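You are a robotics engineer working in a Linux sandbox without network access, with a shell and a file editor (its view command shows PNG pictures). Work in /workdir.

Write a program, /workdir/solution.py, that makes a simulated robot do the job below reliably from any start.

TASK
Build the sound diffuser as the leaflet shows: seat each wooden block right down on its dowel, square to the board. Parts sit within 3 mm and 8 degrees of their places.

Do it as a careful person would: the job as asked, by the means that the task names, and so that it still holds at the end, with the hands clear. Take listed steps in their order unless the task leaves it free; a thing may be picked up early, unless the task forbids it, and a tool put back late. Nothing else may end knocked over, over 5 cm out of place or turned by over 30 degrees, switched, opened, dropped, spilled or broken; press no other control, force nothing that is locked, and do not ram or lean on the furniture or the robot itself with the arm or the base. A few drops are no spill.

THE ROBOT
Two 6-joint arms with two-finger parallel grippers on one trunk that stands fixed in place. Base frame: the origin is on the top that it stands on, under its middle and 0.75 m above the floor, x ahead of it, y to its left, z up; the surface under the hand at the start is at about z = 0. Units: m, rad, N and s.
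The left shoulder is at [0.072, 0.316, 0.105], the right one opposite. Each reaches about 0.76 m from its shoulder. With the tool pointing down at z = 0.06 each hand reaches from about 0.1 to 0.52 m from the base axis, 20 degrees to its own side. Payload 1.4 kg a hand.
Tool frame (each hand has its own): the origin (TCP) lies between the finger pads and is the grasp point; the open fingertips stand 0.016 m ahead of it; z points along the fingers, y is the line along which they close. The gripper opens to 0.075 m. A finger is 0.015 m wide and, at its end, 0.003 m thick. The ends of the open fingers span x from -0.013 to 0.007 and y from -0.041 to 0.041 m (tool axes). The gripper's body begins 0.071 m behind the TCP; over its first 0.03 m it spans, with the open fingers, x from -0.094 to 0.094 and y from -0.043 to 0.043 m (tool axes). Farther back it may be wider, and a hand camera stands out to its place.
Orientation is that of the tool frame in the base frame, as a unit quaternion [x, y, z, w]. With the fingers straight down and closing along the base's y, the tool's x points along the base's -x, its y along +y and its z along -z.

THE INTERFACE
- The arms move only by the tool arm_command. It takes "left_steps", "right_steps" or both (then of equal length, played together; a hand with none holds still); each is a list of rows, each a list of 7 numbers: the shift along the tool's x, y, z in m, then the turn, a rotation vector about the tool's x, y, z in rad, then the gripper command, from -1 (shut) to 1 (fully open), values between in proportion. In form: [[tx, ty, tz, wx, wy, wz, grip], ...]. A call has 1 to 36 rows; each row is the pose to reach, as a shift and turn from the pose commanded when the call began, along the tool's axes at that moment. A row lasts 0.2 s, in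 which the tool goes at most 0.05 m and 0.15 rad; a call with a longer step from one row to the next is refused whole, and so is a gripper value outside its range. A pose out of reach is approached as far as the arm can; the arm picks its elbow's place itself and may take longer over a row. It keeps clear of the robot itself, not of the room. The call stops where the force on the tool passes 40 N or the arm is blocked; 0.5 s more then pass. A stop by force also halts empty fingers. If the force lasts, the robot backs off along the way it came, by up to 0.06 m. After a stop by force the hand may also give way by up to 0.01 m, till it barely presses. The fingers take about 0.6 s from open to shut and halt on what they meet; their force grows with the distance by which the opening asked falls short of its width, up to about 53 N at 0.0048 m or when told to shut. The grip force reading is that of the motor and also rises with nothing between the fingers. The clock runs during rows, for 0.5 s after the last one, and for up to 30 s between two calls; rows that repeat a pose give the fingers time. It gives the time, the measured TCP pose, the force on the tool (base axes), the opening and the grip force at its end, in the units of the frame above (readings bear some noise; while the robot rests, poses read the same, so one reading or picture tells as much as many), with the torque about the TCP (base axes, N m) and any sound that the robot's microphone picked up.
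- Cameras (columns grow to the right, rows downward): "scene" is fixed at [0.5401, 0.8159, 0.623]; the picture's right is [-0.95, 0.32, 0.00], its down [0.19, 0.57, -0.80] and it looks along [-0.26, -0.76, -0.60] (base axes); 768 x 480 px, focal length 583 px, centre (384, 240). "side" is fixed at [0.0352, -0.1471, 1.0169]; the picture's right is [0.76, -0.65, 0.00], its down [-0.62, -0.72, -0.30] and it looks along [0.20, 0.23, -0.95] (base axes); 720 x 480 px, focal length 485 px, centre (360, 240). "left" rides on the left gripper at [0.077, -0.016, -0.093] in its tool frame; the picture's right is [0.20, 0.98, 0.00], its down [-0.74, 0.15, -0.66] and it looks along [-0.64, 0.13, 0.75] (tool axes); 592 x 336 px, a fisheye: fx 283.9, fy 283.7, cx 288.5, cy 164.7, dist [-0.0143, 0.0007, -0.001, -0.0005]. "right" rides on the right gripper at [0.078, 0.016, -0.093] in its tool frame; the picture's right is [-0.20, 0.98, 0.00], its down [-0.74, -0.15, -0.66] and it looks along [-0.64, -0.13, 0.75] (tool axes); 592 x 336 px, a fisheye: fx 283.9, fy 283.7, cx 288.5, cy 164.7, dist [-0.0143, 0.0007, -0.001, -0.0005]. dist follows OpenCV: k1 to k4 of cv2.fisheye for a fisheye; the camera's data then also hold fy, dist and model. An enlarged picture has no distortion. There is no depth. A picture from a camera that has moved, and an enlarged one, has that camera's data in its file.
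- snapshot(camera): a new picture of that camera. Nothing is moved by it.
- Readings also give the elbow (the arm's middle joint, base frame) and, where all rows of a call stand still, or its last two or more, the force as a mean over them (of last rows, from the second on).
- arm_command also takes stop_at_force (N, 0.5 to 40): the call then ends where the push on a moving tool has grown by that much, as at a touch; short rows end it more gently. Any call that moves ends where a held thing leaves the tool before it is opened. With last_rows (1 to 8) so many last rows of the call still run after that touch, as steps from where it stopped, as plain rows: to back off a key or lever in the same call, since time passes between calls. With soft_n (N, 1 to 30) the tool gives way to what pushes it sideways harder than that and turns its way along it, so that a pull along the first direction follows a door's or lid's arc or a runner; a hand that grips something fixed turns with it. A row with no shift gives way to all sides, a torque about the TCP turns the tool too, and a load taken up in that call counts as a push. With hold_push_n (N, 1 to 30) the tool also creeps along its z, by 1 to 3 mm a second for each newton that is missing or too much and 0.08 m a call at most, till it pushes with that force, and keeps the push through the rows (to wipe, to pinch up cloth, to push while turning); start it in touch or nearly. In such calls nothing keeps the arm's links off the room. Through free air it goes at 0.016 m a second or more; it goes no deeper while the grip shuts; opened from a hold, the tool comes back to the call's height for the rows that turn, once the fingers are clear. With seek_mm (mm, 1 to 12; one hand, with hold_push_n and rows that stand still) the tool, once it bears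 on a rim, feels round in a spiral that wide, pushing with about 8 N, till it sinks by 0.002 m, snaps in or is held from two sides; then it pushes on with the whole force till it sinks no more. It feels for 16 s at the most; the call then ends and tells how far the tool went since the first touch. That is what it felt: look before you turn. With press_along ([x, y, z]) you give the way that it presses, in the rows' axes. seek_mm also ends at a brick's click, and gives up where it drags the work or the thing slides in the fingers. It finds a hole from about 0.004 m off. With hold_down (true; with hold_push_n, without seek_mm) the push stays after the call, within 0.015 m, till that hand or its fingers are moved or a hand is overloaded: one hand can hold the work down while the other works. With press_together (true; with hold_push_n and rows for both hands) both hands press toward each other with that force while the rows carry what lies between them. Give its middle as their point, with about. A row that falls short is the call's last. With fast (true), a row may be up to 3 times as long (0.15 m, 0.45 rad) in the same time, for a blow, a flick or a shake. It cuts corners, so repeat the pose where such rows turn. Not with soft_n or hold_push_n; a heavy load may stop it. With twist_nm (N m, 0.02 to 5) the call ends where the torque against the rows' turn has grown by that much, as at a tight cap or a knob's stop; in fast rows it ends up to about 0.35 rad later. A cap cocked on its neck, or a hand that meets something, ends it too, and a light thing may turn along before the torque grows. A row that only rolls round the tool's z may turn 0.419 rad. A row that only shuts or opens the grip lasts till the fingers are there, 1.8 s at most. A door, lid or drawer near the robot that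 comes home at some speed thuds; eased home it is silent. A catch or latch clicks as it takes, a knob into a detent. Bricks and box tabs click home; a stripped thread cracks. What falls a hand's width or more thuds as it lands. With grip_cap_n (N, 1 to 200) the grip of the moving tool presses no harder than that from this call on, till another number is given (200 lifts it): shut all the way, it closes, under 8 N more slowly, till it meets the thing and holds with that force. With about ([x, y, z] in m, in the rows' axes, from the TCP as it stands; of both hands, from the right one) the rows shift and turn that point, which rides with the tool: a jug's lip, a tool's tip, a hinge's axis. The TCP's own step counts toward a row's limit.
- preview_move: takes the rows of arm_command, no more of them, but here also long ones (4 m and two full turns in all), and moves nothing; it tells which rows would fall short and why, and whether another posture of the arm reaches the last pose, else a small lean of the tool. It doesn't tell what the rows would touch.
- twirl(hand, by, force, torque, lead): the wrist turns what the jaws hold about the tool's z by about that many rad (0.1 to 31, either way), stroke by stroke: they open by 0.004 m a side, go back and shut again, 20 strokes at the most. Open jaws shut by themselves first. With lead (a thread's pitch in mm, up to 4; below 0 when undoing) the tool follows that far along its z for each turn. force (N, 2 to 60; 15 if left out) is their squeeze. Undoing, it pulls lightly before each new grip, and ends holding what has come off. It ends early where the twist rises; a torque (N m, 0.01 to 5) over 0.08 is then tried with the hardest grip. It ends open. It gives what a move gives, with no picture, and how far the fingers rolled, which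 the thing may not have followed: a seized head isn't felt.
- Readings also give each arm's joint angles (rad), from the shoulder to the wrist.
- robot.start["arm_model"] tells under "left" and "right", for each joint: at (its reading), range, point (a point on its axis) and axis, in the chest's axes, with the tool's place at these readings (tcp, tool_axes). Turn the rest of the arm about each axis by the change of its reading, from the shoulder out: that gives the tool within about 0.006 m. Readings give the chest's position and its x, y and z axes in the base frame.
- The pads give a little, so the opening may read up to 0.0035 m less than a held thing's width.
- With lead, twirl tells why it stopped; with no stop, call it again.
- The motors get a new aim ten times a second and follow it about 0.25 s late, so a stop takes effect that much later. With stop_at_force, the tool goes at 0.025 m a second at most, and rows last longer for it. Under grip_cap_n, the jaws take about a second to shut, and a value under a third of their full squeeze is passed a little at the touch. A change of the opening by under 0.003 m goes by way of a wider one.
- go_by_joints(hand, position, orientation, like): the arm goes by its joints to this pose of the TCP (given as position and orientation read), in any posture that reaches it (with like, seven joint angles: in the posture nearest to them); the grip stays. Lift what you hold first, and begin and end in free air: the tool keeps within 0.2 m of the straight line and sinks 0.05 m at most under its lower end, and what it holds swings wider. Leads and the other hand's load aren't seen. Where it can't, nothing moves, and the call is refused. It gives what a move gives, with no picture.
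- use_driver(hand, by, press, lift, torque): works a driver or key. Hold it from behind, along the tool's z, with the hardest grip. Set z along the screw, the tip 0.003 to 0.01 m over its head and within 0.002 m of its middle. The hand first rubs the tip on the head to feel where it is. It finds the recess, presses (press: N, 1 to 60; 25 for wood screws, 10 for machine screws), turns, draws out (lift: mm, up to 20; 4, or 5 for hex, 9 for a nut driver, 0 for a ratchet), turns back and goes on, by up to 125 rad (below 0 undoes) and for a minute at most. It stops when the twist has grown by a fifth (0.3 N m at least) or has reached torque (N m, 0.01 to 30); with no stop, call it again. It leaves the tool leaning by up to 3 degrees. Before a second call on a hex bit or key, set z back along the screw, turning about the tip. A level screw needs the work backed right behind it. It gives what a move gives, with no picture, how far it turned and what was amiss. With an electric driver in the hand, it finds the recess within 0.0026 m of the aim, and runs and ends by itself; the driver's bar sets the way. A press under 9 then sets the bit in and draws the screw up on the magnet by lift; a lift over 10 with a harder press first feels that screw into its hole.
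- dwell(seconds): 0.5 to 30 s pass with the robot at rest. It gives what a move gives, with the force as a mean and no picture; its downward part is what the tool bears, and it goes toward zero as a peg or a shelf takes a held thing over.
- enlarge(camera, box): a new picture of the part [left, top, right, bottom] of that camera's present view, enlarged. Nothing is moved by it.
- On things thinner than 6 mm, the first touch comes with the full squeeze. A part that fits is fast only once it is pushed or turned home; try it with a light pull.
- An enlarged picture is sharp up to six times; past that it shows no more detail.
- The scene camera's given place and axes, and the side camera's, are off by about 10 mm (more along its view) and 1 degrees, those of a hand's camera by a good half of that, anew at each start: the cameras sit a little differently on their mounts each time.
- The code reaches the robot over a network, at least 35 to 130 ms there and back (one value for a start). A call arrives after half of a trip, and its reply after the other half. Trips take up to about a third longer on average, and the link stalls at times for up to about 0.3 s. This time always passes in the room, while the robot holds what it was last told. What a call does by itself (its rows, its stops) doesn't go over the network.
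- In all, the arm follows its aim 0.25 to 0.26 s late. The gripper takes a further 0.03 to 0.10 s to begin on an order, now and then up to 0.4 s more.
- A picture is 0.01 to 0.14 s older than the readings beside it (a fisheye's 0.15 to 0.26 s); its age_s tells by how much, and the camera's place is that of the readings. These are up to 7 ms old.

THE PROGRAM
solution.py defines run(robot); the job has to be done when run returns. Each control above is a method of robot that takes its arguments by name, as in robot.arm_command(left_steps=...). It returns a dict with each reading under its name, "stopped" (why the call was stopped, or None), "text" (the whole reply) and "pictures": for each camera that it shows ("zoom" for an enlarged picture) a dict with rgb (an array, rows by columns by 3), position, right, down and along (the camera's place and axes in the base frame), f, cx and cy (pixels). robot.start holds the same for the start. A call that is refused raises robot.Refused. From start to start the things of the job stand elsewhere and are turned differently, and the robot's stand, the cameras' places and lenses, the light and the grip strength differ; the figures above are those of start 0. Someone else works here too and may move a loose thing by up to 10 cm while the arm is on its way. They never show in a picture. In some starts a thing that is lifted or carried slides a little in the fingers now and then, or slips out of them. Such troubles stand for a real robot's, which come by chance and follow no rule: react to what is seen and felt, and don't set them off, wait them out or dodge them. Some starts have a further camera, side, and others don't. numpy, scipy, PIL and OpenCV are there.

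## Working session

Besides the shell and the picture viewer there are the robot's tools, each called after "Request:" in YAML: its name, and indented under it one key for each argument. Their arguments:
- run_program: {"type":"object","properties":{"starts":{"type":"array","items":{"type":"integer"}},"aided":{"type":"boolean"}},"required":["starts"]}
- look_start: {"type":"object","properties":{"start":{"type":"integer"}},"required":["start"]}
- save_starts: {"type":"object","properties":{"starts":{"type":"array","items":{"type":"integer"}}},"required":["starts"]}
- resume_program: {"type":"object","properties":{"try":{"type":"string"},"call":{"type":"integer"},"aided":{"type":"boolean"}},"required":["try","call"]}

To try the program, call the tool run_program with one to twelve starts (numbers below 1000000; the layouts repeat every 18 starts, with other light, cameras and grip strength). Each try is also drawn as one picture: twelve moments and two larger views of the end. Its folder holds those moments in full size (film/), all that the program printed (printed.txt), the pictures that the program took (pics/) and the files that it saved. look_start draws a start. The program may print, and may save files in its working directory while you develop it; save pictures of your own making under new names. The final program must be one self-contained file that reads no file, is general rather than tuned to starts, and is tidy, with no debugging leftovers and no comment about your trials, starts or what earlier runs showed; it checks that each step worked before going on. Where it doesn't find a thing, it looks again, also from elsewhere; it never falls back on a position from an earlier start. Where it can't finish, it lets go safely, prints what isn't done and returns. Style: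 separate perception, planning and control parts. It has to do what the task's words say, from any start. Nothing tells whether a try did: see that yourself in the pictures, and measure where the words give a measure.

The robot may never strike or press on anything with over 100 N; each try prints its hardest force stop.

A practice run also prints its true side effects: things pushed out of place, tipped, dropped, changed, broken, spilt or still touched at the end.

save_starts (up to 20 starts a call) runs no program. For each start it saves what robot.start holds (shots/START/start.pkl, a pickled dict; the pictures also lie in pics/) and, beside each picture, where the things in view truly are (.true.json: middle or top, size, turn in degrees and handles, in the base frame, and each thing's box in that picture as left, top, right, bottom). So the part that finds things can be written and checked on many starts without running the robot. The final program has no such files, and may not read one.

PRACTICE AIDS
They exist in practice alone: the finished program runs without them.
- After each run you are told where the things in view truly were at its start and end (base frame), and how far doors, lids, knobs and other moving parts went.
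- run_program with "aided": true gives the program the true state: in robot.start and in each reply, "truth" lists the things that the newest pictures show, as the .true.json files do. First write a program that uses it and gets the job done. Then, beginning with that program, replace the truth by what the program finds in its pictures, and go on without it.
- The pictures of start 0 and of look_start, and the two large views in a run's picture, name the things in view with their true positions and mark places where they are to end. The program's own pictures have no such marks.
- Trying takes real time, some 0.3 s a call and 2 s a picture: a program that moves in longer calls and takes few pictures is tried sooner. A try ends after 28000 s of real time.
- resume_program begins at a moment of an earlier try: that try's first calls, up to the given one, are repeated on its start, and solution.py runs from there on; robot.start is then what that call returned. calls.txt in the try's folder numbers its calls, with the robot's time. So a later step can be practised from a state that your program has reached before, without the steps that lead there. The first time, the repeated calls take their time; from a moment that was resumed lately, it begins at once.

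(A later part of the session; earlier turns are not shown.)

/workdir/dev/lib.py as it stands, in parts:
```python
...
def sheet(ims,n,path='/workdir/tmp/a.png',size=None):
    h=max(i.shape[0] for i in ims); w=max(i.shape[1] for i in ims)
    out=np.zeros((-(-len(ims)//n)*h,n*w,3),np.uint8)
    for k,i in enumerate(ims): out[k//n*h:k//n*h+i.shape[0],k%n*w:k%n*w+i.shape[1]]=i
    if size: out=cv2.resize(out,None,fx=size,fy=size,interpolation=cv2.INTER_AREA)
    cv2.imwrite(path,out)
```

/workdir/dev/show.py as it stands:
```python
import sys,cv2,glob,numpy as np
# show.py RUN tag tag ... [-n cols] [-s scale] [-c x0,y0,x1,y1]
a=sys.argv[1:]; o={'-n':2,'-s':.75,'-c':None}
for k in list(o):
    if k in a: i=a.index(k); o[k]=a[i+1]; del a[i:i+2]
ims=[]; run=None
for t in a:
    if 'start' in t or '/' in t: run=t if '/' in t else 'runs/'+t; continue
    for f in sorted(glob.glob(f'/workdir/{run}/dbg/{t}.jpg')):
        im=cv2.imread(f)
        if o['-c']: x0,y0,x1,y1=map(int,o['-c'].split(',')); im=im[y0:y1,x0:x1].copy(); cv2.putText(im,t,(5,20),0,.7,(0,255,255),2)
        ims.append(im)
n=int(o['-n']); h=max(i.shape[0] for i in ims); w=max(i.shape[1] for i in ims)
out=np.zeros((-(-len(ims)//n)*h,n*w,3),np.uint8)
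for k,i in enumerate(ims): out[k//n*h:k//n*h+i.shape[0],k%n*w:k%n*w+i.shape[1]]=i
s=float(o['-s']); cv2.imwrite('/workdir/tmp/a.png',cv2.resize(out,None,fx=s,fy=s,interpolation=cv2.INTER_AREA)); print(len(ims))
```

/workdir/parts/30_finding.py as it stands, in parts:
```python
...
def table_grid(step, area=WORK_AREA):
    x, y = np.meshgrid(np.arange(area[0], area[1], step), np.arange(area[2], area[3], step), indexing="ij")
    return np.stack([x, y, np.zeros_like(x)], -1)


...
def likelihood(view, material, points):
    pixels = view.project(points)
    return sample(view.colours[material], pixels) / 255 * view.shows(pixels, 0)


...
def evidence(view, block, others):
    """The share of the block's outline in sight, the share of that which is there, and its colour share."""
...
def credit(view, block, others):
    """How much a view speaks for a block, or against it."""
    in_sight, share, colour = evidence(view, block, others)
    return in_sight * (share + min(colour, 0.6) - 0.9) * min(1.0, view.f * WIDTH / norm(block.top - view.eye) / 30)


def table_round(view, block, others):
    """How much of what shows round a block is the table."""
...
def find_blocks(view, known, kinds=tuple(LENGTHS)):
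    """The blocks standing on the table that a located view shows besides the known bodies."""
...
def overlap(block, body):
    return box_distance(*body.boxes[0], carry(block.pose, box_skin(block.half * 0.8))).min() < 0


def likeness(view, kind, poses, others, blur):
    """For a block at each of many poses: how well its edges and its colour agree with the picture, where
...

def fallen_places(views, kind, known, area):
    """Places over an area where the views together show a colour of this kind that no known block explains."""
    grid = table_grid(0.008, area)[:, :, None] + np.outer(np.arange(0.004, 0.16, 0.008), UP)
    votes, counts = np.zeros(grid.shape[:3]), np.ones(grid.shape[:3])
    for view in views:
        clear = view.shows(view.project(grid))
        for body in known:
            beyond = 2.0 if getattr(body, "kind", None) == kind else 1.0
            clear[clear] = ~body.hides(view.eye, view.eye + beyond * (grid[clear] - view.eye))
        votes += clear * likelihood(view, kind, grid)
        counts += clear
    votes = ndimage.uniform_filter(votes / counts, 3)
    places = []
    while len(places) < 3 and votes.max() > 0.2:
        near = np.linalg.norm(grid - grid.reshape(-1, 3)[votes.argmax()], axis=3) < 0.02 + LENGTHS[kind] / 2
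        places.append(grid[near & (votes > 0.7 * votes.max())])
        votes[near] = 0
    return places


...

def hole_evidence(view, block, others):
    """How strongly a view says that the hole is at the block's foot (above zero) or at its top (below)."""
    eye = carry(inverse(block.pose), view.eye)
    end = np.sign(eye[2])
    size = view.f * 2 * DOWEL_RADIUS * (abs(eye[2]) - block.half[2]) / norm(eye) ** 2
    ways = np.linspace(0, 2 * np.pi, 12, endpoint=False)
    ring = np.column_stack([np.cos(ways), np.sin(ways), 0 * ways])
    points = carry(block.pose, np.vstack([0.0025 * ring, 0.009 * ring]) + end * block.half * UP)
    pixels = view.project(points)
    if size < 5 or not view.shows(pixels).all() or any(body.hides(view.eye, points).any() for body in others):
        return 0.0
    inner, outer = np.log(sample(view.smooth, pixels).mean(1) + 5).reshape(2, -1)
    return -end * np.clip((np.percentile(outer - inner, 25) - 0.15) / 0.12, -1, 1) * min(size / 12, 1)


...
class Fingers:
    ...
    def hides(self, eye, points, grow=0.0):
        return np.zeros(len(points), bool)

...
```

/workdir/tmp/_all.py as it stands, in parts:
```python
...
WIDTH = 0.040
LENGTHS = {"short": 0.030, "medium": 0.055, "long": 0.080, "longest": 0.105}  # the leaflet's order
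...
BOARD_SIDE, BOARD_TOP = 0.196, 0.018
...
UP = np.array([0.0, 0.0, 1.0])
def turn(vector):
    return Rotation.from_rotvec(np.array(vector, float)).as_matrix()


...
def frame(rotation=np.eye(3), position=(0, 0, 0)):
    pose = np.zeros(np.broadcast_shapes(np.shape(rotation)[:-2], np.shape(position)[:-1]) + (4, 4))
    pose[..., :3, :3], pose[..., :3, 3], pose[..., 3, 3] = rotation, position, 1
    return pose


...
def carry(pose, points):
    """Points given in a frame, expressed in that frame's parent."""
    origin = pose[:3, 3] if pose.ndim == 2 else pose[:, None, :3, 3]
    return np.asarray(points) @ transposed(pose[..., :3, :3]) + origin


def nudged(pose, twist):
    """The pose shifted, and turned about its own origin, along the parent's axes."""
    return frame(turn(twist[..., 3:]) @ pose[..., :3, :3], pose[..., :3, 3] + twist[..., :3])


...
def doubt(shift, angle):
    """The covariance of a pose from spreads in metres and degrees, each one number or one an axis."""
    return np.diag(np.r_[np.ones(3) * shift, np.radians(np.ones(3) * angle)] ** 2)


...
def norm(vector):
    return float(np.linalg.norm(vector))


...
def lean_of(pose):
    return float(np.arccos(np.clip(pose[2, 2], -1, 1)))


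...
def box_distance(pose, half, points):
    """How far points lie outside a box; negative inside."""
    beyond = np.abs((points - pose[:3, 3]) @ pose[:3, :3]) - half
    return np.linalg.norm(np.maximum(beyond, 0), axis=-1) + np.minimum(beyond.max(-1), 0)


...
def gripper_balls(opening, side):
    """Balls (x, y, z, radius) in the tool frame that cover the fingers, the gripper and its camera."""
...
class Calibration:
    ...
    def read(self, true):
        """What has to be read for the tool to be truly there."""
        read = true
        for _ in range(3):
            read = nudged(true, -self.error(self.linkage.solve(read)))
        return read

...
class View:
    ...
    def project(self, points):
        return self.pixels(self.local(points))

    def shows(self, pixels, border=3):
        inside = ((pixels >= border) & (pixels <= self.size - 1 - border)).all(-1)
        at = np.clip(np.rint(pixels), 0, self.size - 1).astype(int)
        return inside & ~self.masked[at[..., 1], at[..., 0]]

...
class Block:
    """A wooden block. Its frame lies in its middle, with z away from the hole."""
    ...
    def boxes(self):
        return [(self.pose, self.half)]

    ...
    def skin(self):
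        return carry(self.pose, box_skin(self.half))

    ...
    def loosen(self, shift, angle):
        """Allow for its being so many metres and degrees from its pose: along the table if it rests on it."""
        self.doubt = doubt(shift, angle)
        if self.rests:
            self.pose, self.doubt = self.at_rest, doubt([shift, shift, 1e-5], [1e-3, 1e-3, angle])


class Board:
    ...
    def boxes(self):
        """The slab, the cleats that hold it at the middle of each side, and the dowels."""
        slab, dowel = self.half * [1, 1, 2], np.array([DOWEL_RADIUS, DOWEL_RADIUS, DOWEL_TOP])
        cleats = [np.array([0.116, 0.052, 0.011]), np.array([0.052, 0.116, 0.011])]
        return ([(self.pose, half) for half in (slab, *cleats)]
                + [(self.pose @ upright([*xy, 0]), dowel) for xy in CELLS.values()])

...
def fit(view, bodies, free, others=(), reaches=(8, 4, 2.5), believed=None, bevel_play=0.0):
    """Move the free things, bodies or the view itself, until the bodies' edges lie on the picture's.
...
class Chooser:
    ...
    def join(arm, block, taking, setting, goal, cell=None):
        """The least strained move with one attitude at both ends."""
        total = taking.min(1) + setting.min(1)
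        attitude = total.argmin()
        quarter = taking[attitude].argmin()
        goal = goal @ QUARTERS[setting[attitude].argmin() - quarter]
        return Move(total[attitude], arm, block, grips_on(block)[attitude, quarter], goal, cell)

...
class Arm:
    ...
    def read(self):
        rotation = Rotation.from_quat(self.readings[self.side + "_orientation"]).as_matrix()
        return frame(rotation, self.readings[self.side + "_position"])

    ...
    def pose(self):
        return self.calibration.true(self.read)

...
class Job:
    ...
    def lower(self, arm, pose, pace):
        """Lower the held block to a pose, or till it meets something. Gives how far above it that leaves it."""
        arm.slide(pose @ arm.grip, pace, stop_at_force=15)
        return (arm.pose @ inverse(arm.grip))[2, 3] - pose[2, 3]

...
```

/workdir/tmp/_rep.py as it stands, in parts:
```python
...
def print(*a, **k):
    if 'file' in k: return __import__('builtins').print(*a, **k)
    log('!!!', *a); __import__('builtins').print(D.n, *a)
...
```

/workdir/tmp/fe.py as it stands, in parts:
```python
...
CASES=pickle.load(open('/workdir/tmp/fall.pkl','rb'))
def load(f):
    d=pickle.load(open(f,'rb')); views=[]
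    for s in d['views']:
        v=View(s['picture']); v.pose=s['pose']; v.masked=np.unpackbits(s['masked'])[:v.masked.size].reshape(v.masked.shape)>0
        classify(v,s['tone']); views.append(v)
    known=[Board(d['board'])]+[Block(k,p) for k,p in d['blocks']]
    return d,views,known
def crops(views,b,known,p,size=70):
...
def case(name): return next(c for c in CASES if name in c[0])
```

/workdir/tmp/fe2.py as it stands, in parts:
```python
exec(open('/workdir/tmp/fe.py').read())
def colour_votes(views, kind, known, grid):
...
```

```bash
cd /workdir; cat > tmp/fe3.py <<'E'
exec(open('/workdir/tmp/fe.py').read())
res={**pickle.load(open('tmp/cands0.pkl','rb')),**pickle.load(open('tmp/cands1.pkl','rb'))}
def right(pose,c):
    t=np.degrees(lean_of(pose)); 
    return any(norm(pose[:3,3]-p)<.007 and min(abs(t-tt),abs(180-t-tt))<7 for p,y,tt in c)
for f,kind,c,found,area,n in CASES:
    cs,t=res[f]
    s=[]
    for x in cs:
        ok=right(x['pose'],c)
        if ok or sum(x['credits'])>.15: s.append('%s%s c%.2f l%.2f%s'%('F' if x['flat'] else 'g','+' if ok else '-',sum(x['credits']),x['like2'],' OV' if x['overlap'] else ''))
    if s or (c and any(area[0]<p[0]<area[1] and area[2]<p[1]<area[3] for p,_,_ in c)):
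        print(f[5:-4].replace('_start','/').replace('fallen',''),kind,[t for _,_,t in c],'old',None if found is None else '+' if right(found,c) else '-','|',' | '.join(s),'%.0fs'%t)
E
python3 tmp/fe3.py
```

```text
013/23/213 medium [90] old None | F+ c0.74 l0.50 | g- c0.29 l0.57 10s
013/23/239 medium [90] old + | F+ c1.16 l0.76 | g+ c1.06 l0.80 | g- c0.27 l0.48 OV 10s
013/23/386 long [26] old + | g+ c1.28 l1.46 10s
013/23/475 long [90] old + | F+ c1.54 l1.46 | g+ c1.61 l1.52 11s
013/24/143 short [0] old + | F+ c1.90 l1.23 | g+ c1.89 l1.23 10s
013/24/309 long [39, 12] old + | F+ c1.10 l1.10 | g+ c1.83 l2.02 | g+ c1.83 l2.02 | g- c0.24 l0.93 11s
013/24/352 long [12] old + | F- c0.77 l1.02 OV | g+ c2.53 l2.17 | g- c0.85 l1.55 OV 13s
013/24/389 long [90] old + | F+ c1.79 l2.01 | g+ c1.79 l1.99 | g- c0.79 l1.14 | g- c0.77 l1.15 10s
013/24/437 long [102] old + | F+ c1.52 l2.25 | g+ c2.50 l2.67 | g+ c2.49 l2.66 13s
013/24/630 longest [97] old + | F+ c2.74 l2.16 | g+ c2.65 l2.20 15s
013/30/099 short [0] old + | F+ c0.88 l1.06 | g+ c1.20 l1.13 7s
013/30/396 long [36] old + | F- c0.39 l0.93 OV | g+ c1.77 l1.78 10s
013/30/520 long [37] old + | g+ c1.67 l1.76 11s
013/30/629 longest [0] old None | F+ c1.15 l0.05 8s
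013/30/725 longest [90] old None |  4s
013/30/738 longest [90] old None | F+ c0.91 l-0.06 7s
013/30/755 longest [90] old + | F+ c1.08 l-0.03 | g+ c1.26 l0.17 6s
013/32/160 short [0] old + | F+ c1.55 l1.32 | g+ c1.67 l1.27 8s
013/32/308 long [90] old + | F+ c1.03 l0.92 | g+ c1.02 l0.93 7s
013/32/511 long [] old None | F- c0.26 l0.76 OV | g- c0.22 l0.86 OV 6s
013/32/729 longest [90] old + | F+ c0.63 l0.85 | g+ c2.33 l1.93 | g- c0.47 l0.96 12s
014/30/190 medium [90] old + | F+ c2.40 l1.85 | g+ c2.40 l1.86 | g+ c2.30 l1.75 8s
014/30/296 medium [90] old None | F+ c-0.23 l-0.07 | g- c0.21 l0.41 5s
014/30/309 medium [90] old None | F+ c-0.11 l0.19 OV 6s
014/30/323 medium [90] old + | F+ c2.15 l2.03 | g+ c2.12 l2.07 | g- c0.73 l1.07 8s
014/30/464 long [90] old + | F+ c1.84 l2.25 | g+ c1.83 l2.26 11s
014/30/723 long [90] old + | F+ c1.96 l2.35 | g+ c1.86 l2.34 9s
014/30/897 longest [90] old None | F+ c2.18 l0.94 | g- c0.40 l1.08 11s
014/30/910 longest [90] old + | F+ c2.86 l0.97 | g+ c2.93 l1.07 17s
014/30/1067 longest [90] old None | F+ c1.33 l0.71 | g+ c0.96 l0.70 7s
014/30/1095 longest [90] old + | F+ c2.15 l1.72 | g+ c2.21 l1.71 9s
014/31/186 longest [0] old None | F+ c0.76 l0.76 | g- c0.30 l0.92 6s
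014/31/218 short [90] old None | F+ c1.02 l0.18 7s
014/31/447 longest [0] old None | F+ c0.33 l0.19 8s
014/31/619 long [90] old + | F+ c2.35 l2.41 | g+ c2.39 l2.37 11s
014/31/879 long [90] old - | F+ c0.82 l0.73 | g+ c0.77 l0.86 7s
014/31/1038 longest [0, 90] old - | F+ c0.87 l0.61 | g- c0.40 l0.57 | g- c0.16 l0.29 6s
014/31/1051 longest [90] old + | F+ c1.67 l0.66 | g+ c1.51 l0.75 12s
014/32/223 medium [90] old - | F+ c1.08 l1.09 | g- c0.70 l0.69 4s
014/32/621 medium [90] old + | F+ c1.96 l1.99 | g+ c2.01 l1.96 | g- c0.30 l0.79 | g- c0.63 l0.93 6s
014/32/748 long [90] old + | F+ c2.14 l2.04 | g+ c2.14 l2.02 7s
014/32/923 long [] old None | g- c0.27 l0.45 7s
014/32/955 long [97] old + | F+ c1.86 l1.88 | g+ c1.86 l1.88 | g- c0.48 l0.59 | g- c0.48 l0.87 9s
014/34/237 medium [90] old + | F+ c1.35 l0.85 | g+ c1.35 l0.85 | g- c0.86 l0.70 4s
014/34/416 long [90] old + | F+ c1.75 l1.26 | g+ c1.75 l1.17 | g- c0.82 l0.60 5s
014/34/442 long [90] old - | F+ c1.38 l1.14 | g- c0.96 l1.33 5s
014/34/546 longest [90] old + | F+ c1.24 l0.75 | g- c1.05 l0.69 6s
014/36/192 short [90] old - | F- c0.32 l0.04 | g- c1.10 l0.70 | g- c1.11 l0.63 | g- c0.73 l0.52 OV 8s
014/36/211 short [90] old None | F- c0.41 l0.28 | g- c0.36 l0.37 | g- c0.40 l0.42 7s
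014/36/282 long [90] old + | F+ c2.53 l2.57 | g+ c2.53 l2.57 7s
014/36/452 long [] old None | g- c0.17 l0.48 | g- c0.22 l0.44 | g- c0.20 l0.44 6s
014/36/480 medium [90] old + | F+ c1.64 l1.81 | g+ c1.62 l1.82 | g- c0.50 l1.04 8s
014/36/561 medium [90] old + | F+ c2.54 l2.23 | g+ c2.53 l2.23 | g- c1.52 l1.25 8s
014/36/729 long [93] old + | F- c0.43 l1.39 | g+ c2.14 l2.72 9s
014/36/877 longest [37] old + | F- c0.44 l0.32 | g+ c1.37 l0.73 | g- c0.20 l0.55 8s
014/37/135 short [90] old + | F+ c1.65 l0.76 | g+ c1.64 l0.76 10s
014/37/283 medium [] old None | F- c0.25 l-0.02 6s
014/37/313 medium [90] old None | g- c0.30 l1.09 | g- c0.33 l0.74 | g- c0.45 l0.97 7s
014/37/334 medium [90] old + | F+ c1.47 l0.65 | g+ c1.47 l0.67 | g- c0.37 l0.30 | g- c0.38 l0.04 9s
014/37/442 long [90] old + | F+ c1.40 l1.58 | g+ c1.39 l1.58 10s
014/37/627 longest [90] old + | F+ c2.73 l1.39 | g+ c2.68 l1.41 8s
014/37/781 long [90] old + | F+ c2.02 l1.57 | g+ c2.02 l1.57 | g- c0.18 l0.65 7s
016/50/429 longest [90] old + | F+ c2.10 l1.77 | g+ c2.11 l1.77 8s
016/50/531 longest [90] old + | F+ c1.31 l0.39 | g+ c1.30 l0.38 | g- c0.35 l-0.15 8s
022/38/141 short [0] old - | F- c0.57 l0.73 | g- c1.18 l1.29 | g- c0.84 l1.16 7s
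022/45/092 longest [0] old + | F+ c2.45 l0.78 | g+ c2.35 l0.80 8s
022/45/141 short [90] old + | F+ c2.04 l0.84 | g+ c2.02 l0.80 8s
022/45/342 long [90] old + | F+ c2.43 l1.95 | g+ c2.44 l1.94 | g- c0.34 l0.90 OV 9s
022/45/459 long [97] old + | F+ c2.11 l2.19 | g+ c2.17 l2.21 | g- c0.90 l0.85 | g- c0.91 l0.82 9s
022/45/563 longest [20] old + | g+ c1.30 l0.05 12s
022/45/674 longest [0] old None | F+ c0.94 l-0.23 | g+ c0.74 l-0.29 8s
022/46/208 medium [90] old + | F+ c2.65 l2.69 | g+ c2.64 l2.70 8s
022/46/358 long [90] old + | F+ c2.76 l2.62 | g+ c2.76 l2.62 8s
022/46/471 long [90, 0] old + | F+ c1.69 l1.36 | g+ c1.55 l1.41 | g- c0.53 l1.16 | g- c0.51 l0.71 6s
022/46/594 longest [90] old + | F+ c0.91 l1.44 | g+ c1.61 l1.42 10s
022/48/198 medium [90] old + | F+ c1.67 l1.78 | g+ c1.68 l1.79 | g+ c1.67 l1.72 6s
022/48/343 long [90] old - | F+ c1.38 l1.82 | g+ c1.25 l1.69 | g- c0.23 l0.62 | g- c0.44 l0.29 6s
022/53/138 short [90] old None | F+ c1.56 l0.72 8s
022/53/171 short [90] old None | F+ c1.19 l0.49 9s
022/53/200 short [90] old None | F+ c1.19 l0.53 9s
022/53/229 short [90] old None | F+ c1.02 l0.45 9s
022/53/258 short [90] old + | F+ c1.23 l0.68 | g+ c1.24 l0.71 | g- c0.27 l0.41 | g+ c1.26 l0.69 9s
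022/68/148 short [90] old None | F+ c1.57 l0.32 9s
022/68/161 short [90] old + | F+ c3.41 l1.04 | g+ c3.41 l1.04 | g+ c3.39 l1.04 14s
022/68/359 long [90] old + | F+ c1.33 l1.41 | g+ c1.37 l1.41 9s
022/68/483 long [90] old + | F+ c1.00 l1.79 | g+ c2.55 l2.63 11s
022/68/592 long [90] old + | F+ c1.89 l1.58 | g+ c1.88 l1.59 | g- c1.25 l1.31 7s
022/68/692 longest [0] old + | F+ c2.13 l1.00 | g+ c2.13 l1.01 | g+ c2.16 l1.01 7s
```

```bash
cd /workdir; cat > tmp/fe4.py <<'E'
exec(open('/workdir/tmp/fe.py').read())
res={**pickle.load(open('tmp/cands0.pkl','rb')),**pickle.load(open('tmp/cands1.pkl','rb'))}
ims=[]
for name,k in (('38/fallen141',0),('38/fallen141',-1),('36/fallen192',-1),('36/fallen211',0),('37/fallen313',-1)):
    f,kind,c,found,area,_=case(name); d,views,known=load(f)
    cs=res[f][0]; x=cs[k] if k>=0 else max(cs,key=lambda x:sum(x['credits']))
    print(name,c,x['pose'][:3,3],x['pose'][:3,2],x['raw'][:3,3],x['raw'][:3,2],np.round(x['credits'],2),np.round(x['ev'],2).tolist())
    ims+=crops(views,Block(kind,x['pose']),known,x['pose'][:3,3])
sheet(ims,6)
E
python3 tmp/fe4.py
```

```text
38/fallen141 [(array([0.435, 0.054, 0.033]), -1.0, 0)] [0.437 0.055 0.037] [-0.997  0.052 -0.057] [0.436 0.055 0.038] [-0.999  0.033  0.   ] [-0.    0.38  0.03  0.16] [[0.0, 0.0, 0.0], [0.86, 0.74, 0.98], [0.88, 0.33, 0.71], [0.9, 0.48, 0.87]]
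38/fallen141 [(array([0.435, 0.054, 0.033]), -1.0, 0)] [0.438 0.054 0.041] [ 0.792 -0.049  0.609] [0.438 0.054 0.042] [ 0.762 -0.054  0.646] [-0.    0.48  0.32  0.38] [[0.0, 0.0, 0.0], [1.0, 0.78, 0.98], [0.9, 0.69, 0.88], [1.0, 0.68, 0.97]]
36/fallen192 [(array([0.411, 0.305, 0.025]), -89.0, 90)] [0.511 0.314 0.03 ] [-0.35   0.889  0.294] [0.512 0.315 0.03 ] [-0.343  0.908  0.242] [0.13 0.36 0.28 0.34] [[1.0, 0.49, 0.54], [1.0, 0.66, 0.76], [1.0, 0.58, 0.77], [1.0, 0.64, 0.75]]
36/fallen211 [(array([0.411, 0.305, 0.025]), -89.0, 90)] [0.536 0.317 0.02 ] [-0.312  0.95   0.   ] [0.535 0.316 0.02 ] [-0.305  0.952  0.   ] [-0.    0.14  0.17  0.1 ] [[0.0, 0.0, 0.0], [0.86, 0.47, 0.66], [1.0, 0.47, 0.65], [0.64, 0.48, 0.67]]
37/fallen313 [(array([0.355, 0.141, 0.02 ]), 154.0, 90)] [0.208 0.645 0.025] [ 0.893 -0.43   0.133] [0.207 0.647 0.026] [ 0.89  -0.429  0.155] [-0.    0.01 -0.07  0.17  0.15  0.19] [[0.0, 0.0, 0.0], [0.38, 0.33, 0.94], [0.87, 0.35, 0.44], [1.0, 0.65, 0.98], [1.0, 0.68, 0.98], [1.0, 0.75, 0.99]]
```

View /workdir/tmp/a.png

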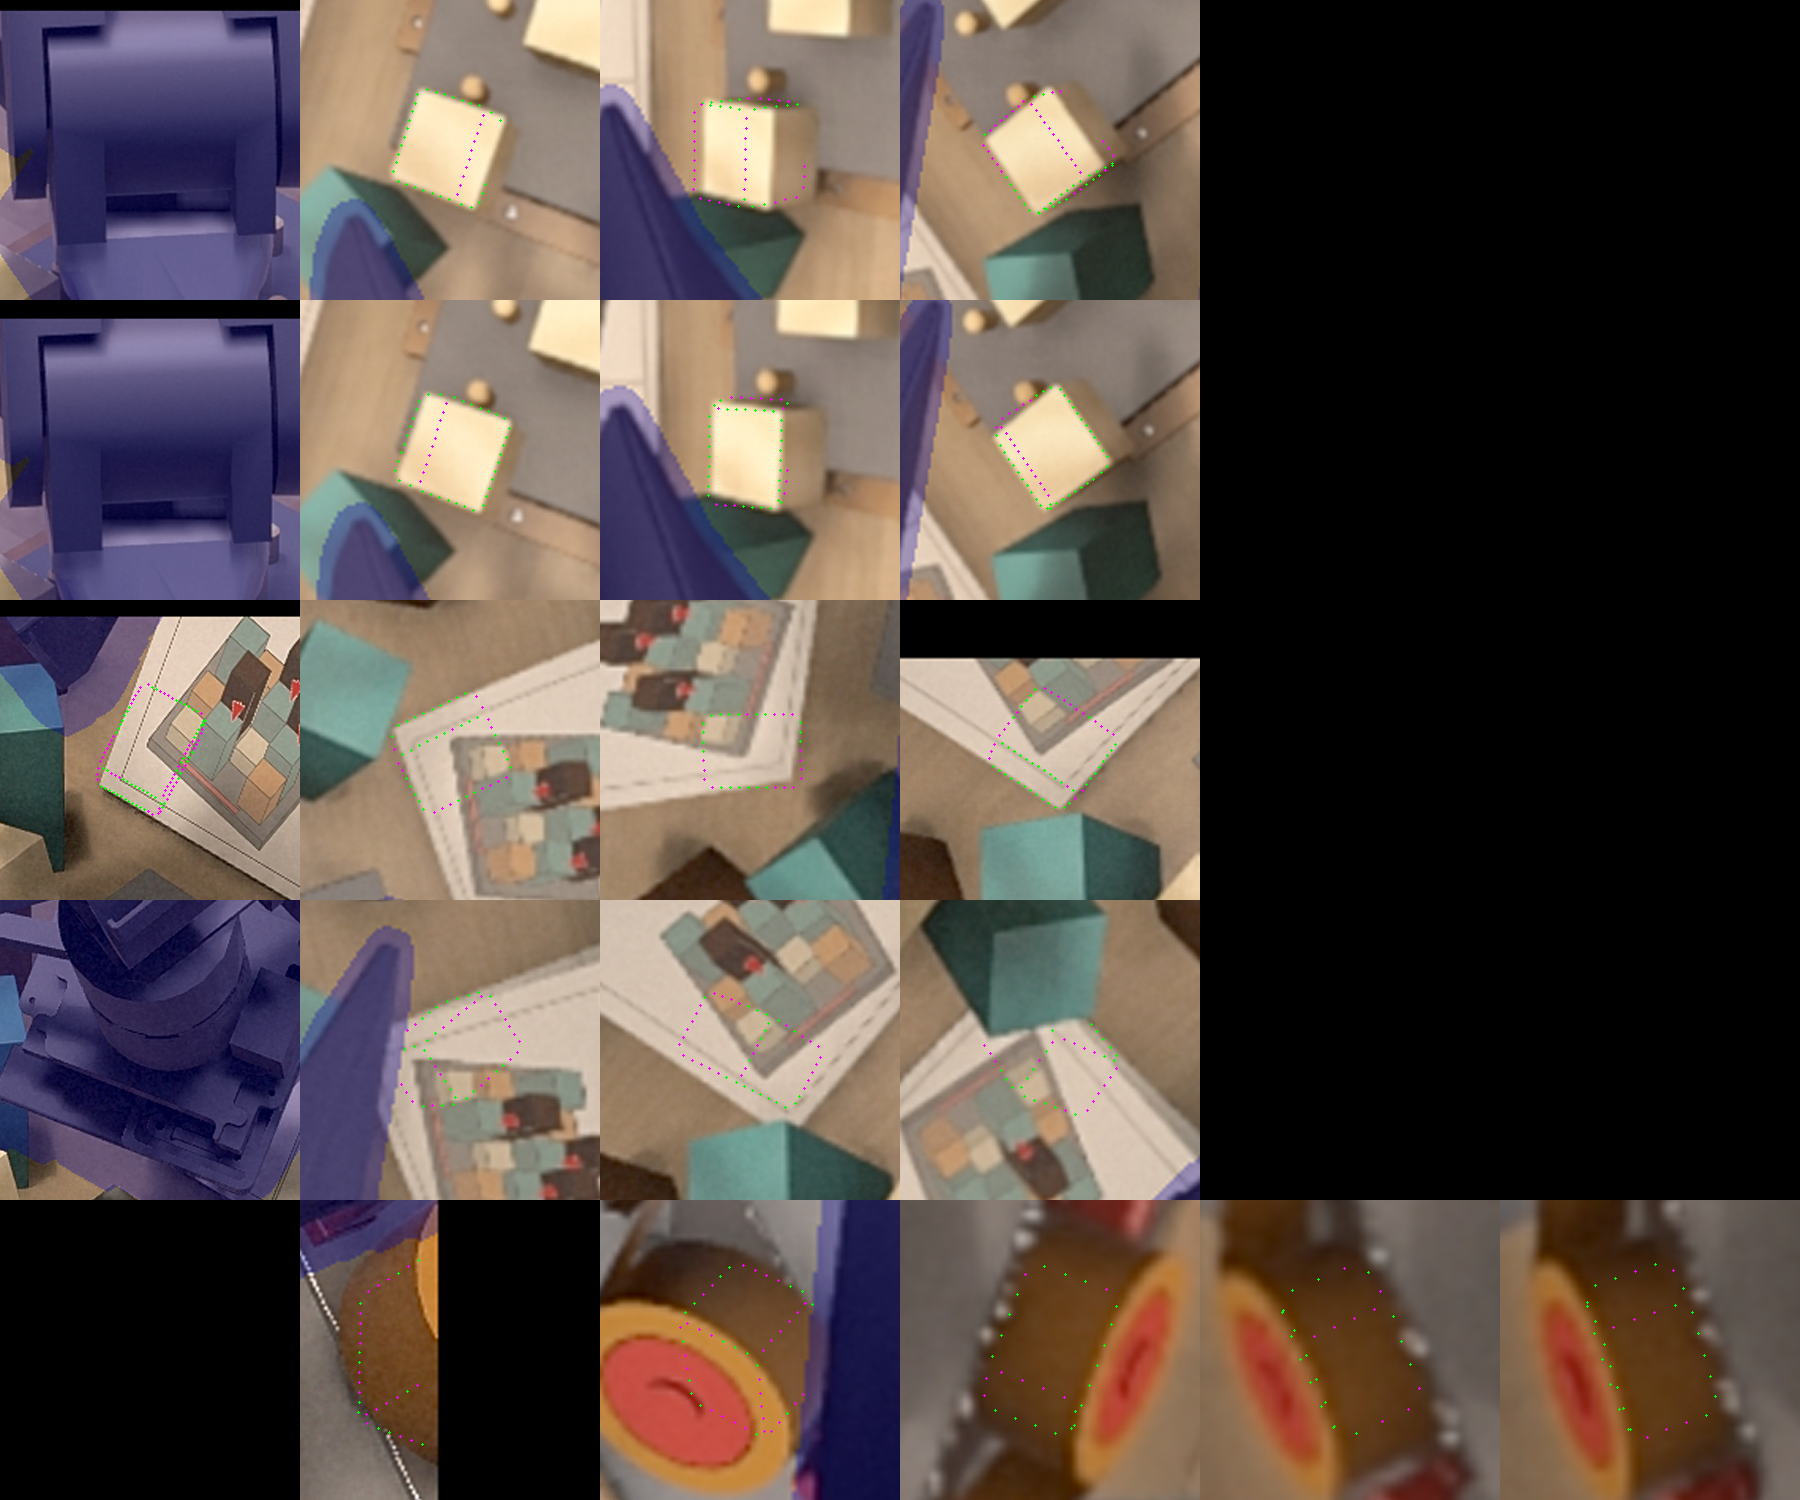

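```bash
cd /workdir; cat > tmp/q.py <<'E'
exec(open('/workdir/dev/lib.py').read())
start,rec=pickle.load(open('runs/022_start53/rec.pkl','rb'))
for i in range(285,293):
    n,k,r=rec[i]
    print(i+1,n,r.get('time'),r.get('left_position'),r.get('left_force'),r.get('stopped'),[ (t['centre'],t['yaw']) for t in r.get('truth',[]) if t['name'].startswith('short') and t.get('tilt')], [l for l in r['text'].split('\n') if 'sound' in l.lower()])
    if n=='arm_command':
        pr=rec[i-1][2]
        j=i-1
        while 'left_position' not in rec[j][2]: j-=1
        pr=rec[j][2]
        P=frame(Rotation.from_quat(pr['left_orientation']).as_matrix(),pr['left_position'])
        rows=np.array(k['left_steps']); T=P@frame(turn(rows[:,3:6]),rows[:,:3])
        g=gripper_balls(.058,1)
        b=frame(turn(UP*np.radians(13+45))@turn([0,np.pi/2,0]),[.160,.191,.02])
        d=[(np.linalg.norm(carry(t,g[:,:3])-b[:3,3],axis=1)-g[:,3]).min()-.032 for t in T]
        print('   min gap to ball round block',np.round(np.array(d)*1000).astype(int).tolist())
E
python3 tmp/q.py; ls runs/022_start53; python3 dev/show.py 022_start53 287 292 297 -n 2 -s .7
```

```text
286 arm_command 664.7 [0.1695, 0.1946, 0.0742] [0.8, -0.2, -1.6] None [([0.16, 0.191, 0.02], -121.0)] []
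   min gap to ball round block [1, 8, 16, 16, 16]
287 snapshot None None None None [([0.16, 0.191, 0.02], -121.0)] []
288 preview_move None None None None [([0.16, 0.191, 0.02], -121.0)] []
289 arm_command 673.2 [0.2712, 0.1996, 0.227] [-1.2, 0.9, -2.7] None [([0.16, 0.191, 0.02], -121.0)] []
   min gap to ball round block [15, 15, 16, 17, 19, 22, 27, 34, 42, 51, 61, 73, 85, 99, 113, 127, 140, 154, 167, 179]
290 arm_command 677.6 [0.2642, 0.2331, 0.1576] [-3.1, -1.5, -2.2] None [([0.16, 0.191, 0.02], -121.0)] []
   min gap to ball round block [190, 199, 207, 214, 218, 221, 222, 221, 219, 215, 210, 203, 195, 186, 176, 165, 154, 143, 132]
291 arm_command 682.0 [0.1848, 0.229, 0.0775] [1.0, -0.9, -0.7] None [([0.094, 0.128, 0.02], -121.0)] []
   min gap to ball round block [120, 109, 97, 86, 76, 67, 60, 53, 48, 44, 41, 39, 37, 35, 33, 32, 32, 32, 32]
292 snapshot None None None None [([0.094, 0.128, 0.02], -121.0)] []
293 enlarge None None None None [([0.094, 0.128, 0.02], -121.0)] []
calls.txt
dbg
fallen138.pkl
fallen171.pkl
fallen200.pkl
fallen229.pkl
fallen258.pkl
film
film.png
loads.pkl
log.txt
pics
printed.txt
rec.pkl
solution.py
3
```

View /workdir/tmp/a.png

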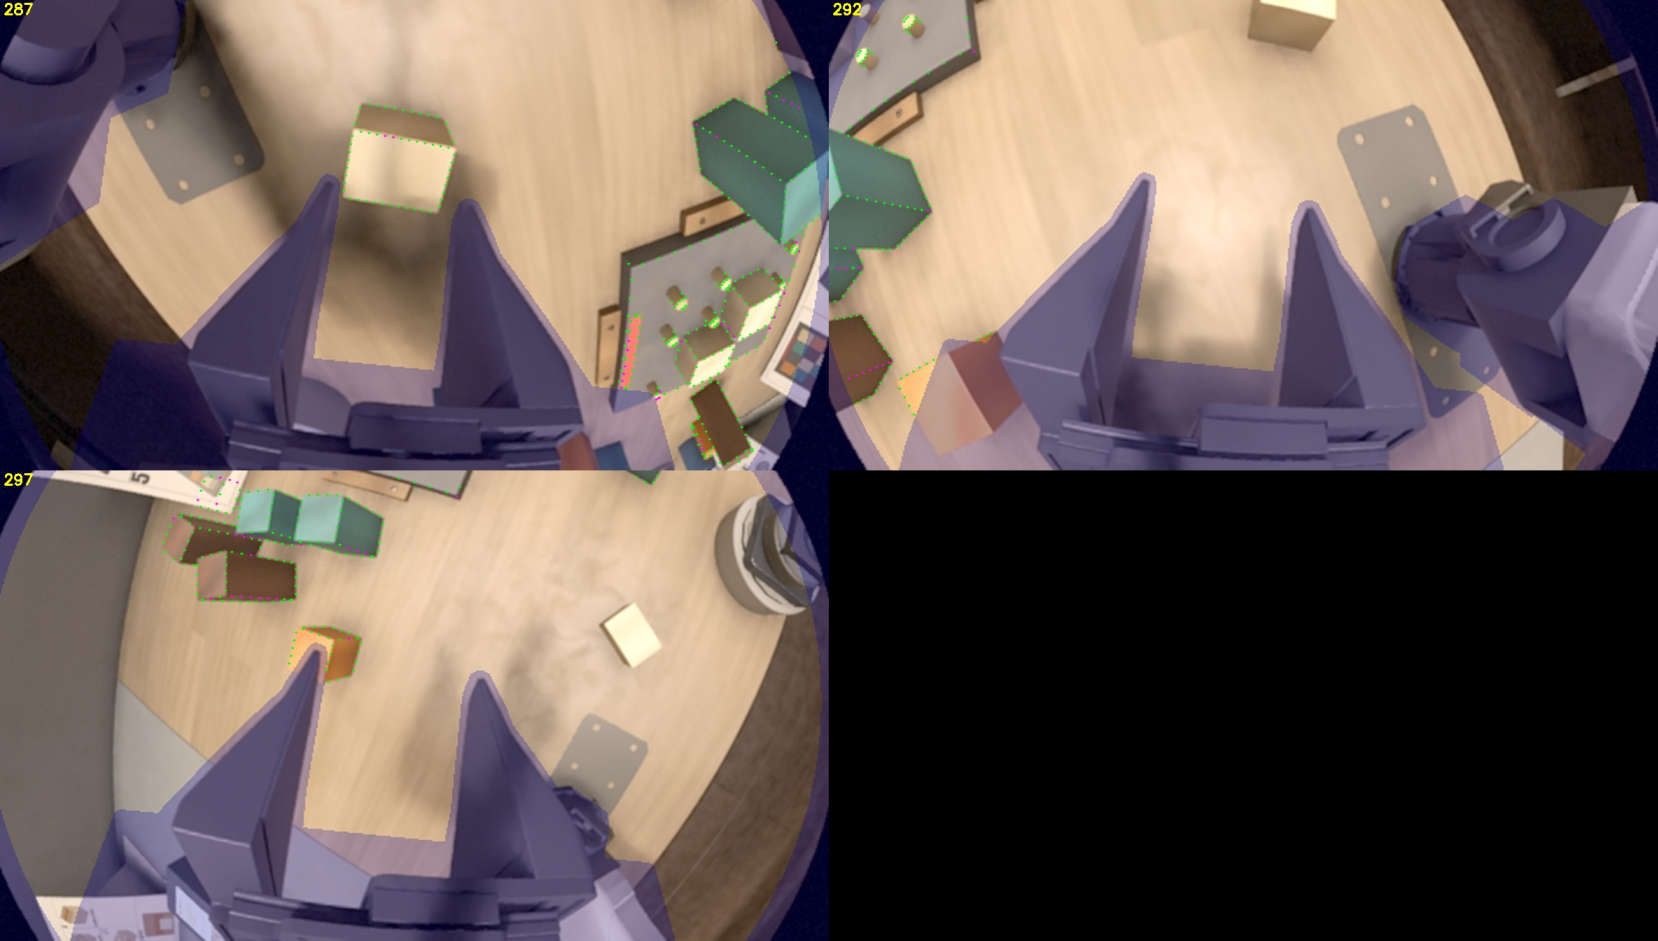

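```bash
cd /workdir; cat > tmp/edit1.py <<'E'
src=open('/workdir/parts/30_finding.py').read()
a=src.index('def fallen_places'); b=src.index('def hole_evidence')
new='''def colour_votes(views, kind, known, grid):
    """For each place of a grid: how much the views show a colour of this kind there that no known block explains."""
    votes, counts = np.zeros(grid.shape[:3]), np.ones(grid.shape[:3])
    for view in views:
        clear = view.shows(view.project(grid))
        for body in known:
            beyond = 2.0 if getattr(body, "kind", None) == kind else 1.0
            clear[clear] = ~body.hides(view.eye, view.eye + beyond * (grid[clear] - view.eye))
        votes += clear * likelihood(view, kind, grid)
        counts += clear
    return ndimage.uniform_filter(votes / counts, 3)


class Swarm:
    """Breeds poses for a block of some kind toward those that all the views bear out."""

    FLAT, FREE = np.array([0.6, 0.6, 0, 0, 0, 25]), np.repeat([0.6, 25], 3)  # how the offspring differ
    BLURS = 0.006, 0.005, 0.004, 0.003, 0.002, 0.0015

    def __init__(self, views, kind, known, area):
        self.views, self.kind, self.board, self.blocks = views, kind, known[0], known[1:]
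        self.chance, self.length = np.random.default_rng(0), LENGTHS[kind]
        heights = np.arange(0.004, BOARD_TOP + self.length + WIDTH, 0.008)
        self.grid = table_grid(0.008, area)[:, :, None] + np.outer(heights, UP)
        self.votes = colour_votes(views, kind, known, self.grid)

    def rate(self, poses, blur):
        others = [block for block in self.blocks
                  if np.linalg.norm(poses[:, :2, 3] - block.pose[:2, 3], axis=1).min() < 0.15]
        return sum(likeness(view, self.kind, poses, others, blur) for view in self.views)

    def breed(self, poses, freedom, size):
        for blur, children in zip(self.BLURS, (16, 30, 60, 120, 240, size)):
            best = poses[np.argsort(-self.rate(poses, blur))[:size // children]]
            poses = np.repeat(best, size // len(best), 0)
            poses = nudged(poses, self.chance.normal(size=(len(poses), 6)) * blur * freedom)
        return best[0]

    def flat_guesses(self):
        """The best few poses that stand, and that lie, on the table or on the board."""
        votes = self.votes[:, :, 1:5].max(2)
        likely = votes > 0.12
        for tilt, height in ((0.0, self.length / 2), (np.pi / 2, WIDTH / 2)) if likely.any() else ():
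            count = min(30 * likely.sum(), 6000)
            places = self.chance.choice(self.grid[likely, 0], count, p=votes[likely] / votes[likely].sum())
            places += self.chance.uniform(-0.004, 0.004, places.shape)
            places[:, 2] = height + BOARD_TOP * (box_distance(*self.board.boxes[0], places) < 0)
            poses = frame(turn(np.outer(self.chance.uniform(0, np.pi, count), UP)) @ turn([0, tilt, 0]), places)
            scores = self.rate(poses, self.BLURS[0])
            for _ in range(4):
                near = (np.linalg.norm(places - places[scores.argmax()], axis=1) < 0.025) & np.isfinite(scores)
                if near.any():
                    yield self.breed(poses[near], self.FLAT, 300)
                scores[near] = -np.inf

    def free_guesses(self):
        """The best pose of any attitude at each of the places with the most votes."""
        votes, places = self.votes.ravel().copy(), self.grid.reshape(-1, 3)
        for _ in range(3):
            if votes.max() < 0.2:
                return
            near = np.linalg.norm(places - places[votes.argmax()], axis=1) < 0.02 + self.length / 2
            middles = self.chance.choice(places[near & (votes > 0.7 * votes.max())], 6000)
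            rotations = Rotation.from_quat(self.chance.normal(size=(6000, 4))).as_matrix()
            yield self.breed(frame(rotations, middles), self.FREE, 2400)
            votes[near] = 0


def find_strayed(views, kind, known, area):
    """A block of this kind in any attitude over an area, from located views; or None."""
    swarm = Swarm(views, kind, known, area)
    standing = [block.pose for view in views for block in find_blocks(view, known, [kind])]
    credits = {}
    for pose in [*standing, *swarm.flat_guesses(), *swarm.free_guesses()]:
        block = Block(kind, pose)
        block.doubt, block.way_up, block.proven = doubt(0.002, 3), 0.0, False
        for view in views:
            block.doubt = fit(view, [block], {block: block.doubt}, known, (4, 2.5)).doubts[block] + doubt(0.0004, 0.4)
        if block.skin[:, 2].min() > -0.005 and not any(overlap(block, body) for body in known):
            credits[block] = sum(credit(view, block, known) for view in views)
    CANDS[:] = [dict(pose=b.pose, raw=None, ev=[evidence(v, b, known) for v in views], credits=[credit(v, b, known) for v in views], size=[v.f * WIDTH / norm(b.top - v.eye) for v in views], table=[table_round(v,b,known) for v in views]) for b in credits]
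    best = max(credits, key=credits.get, default=None)
    if best is None or credits[best] < 0.5:
        return None
    best.loosen(0.002, 3)
    return best
CANDS = []

'''
open('/workdir/parts/30_finding.py','w').write(src[:a]+new+src[b:])
E
python3 tmp/edit1.py
cat > tmp/fe2.py <<'E'
exec(open('/workdir/tmp/fe.py').read())
k=int(sys.argv[1]); res={}
for f,kind,c,found,area,_ in CASES[k::2]:
    d,views,known=load(f); t=time.process_time()
    find_strayed(views,kind,known,area)
    res[f]=list(CANDS),time.process_time()-t
pickle.dump(res,open(f'tmp/cands{k}.pkl','wb'))
E
cat > tmp/fe3.py <<'E'
exec(open('/workdir/tmp/fe.py').read())
res={**pickle.load(open('tmp/cands0.pkl','rb')),**pickle.load(open('tmp/cands1.pkl','rb'))}
def right(pose,c):
    t=np.degrees(lean_of(pose)); 
    return any(norm(pose[:3,3]-p)<.007 and min(abs(t-tt),abs(180-t-tt))<7 for p,y,tt in c)
def desc(x):
    ev=np.array(x['ev']); w=ev[:,0]*np.minimum(1,np.array(x['size'])/30)
    return 'c%.2f w%.1f s%.2f col%.2f tab%.2f'%(sum(x['credits']),w.sum(),ev[:,1]@w/max(w.sum(),1e-6),ev[:,2]@w/max(w.sum(),1e-6),np.array(x['table'])@w/max(w.sum(),1e-6))
for f,kind,c,found,area,n in CASES:
    cs,t=res[f]
    good=[x for x in cs if right(x['pose'],c)]; bad=[x for x in cs if not right(x['pose'],c)]
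    g=max(good,key=lambda x:sum(x['credits']),default=None); b=max(bad,key=lambda x:sum(x['credits']),default=None)
    if g or b and sum(b['credits'])>.3 or (c and any(area[0]<p[0]<area[1] and area[2]<p[1]<area[3] for p,_,_ in c)):
        near=b and any(norm(b['pose'][:3,3]-p)<.04 for p,_,_ in c)
        print(f[5:-4].replace('_start','/').replace('fallen',''),kind,[t for _,_,t in c],'+',desc(g) if g else 'NONE',('| %s '%('near' if near else 'FAR')+desc(b)) if b and sum(b['credits'])>.3 else '','WRONG' if b and sum(b['credits'])>max(.5,sum(g['credits']) if g else 0) else '','%.0fs'%t)
E
export OMP_NUM_THREADS=1 OPENBLAS_NUM_THREADS=1; (python3 tmp/fe2.py 0 & python3 tmp/fe2.py 1; wait); python3 tmp/fe3.py
```

```text
Still running in the background as job /tmp/bash_jobs.1000/6023cceb19a5 (pid 26070).
```

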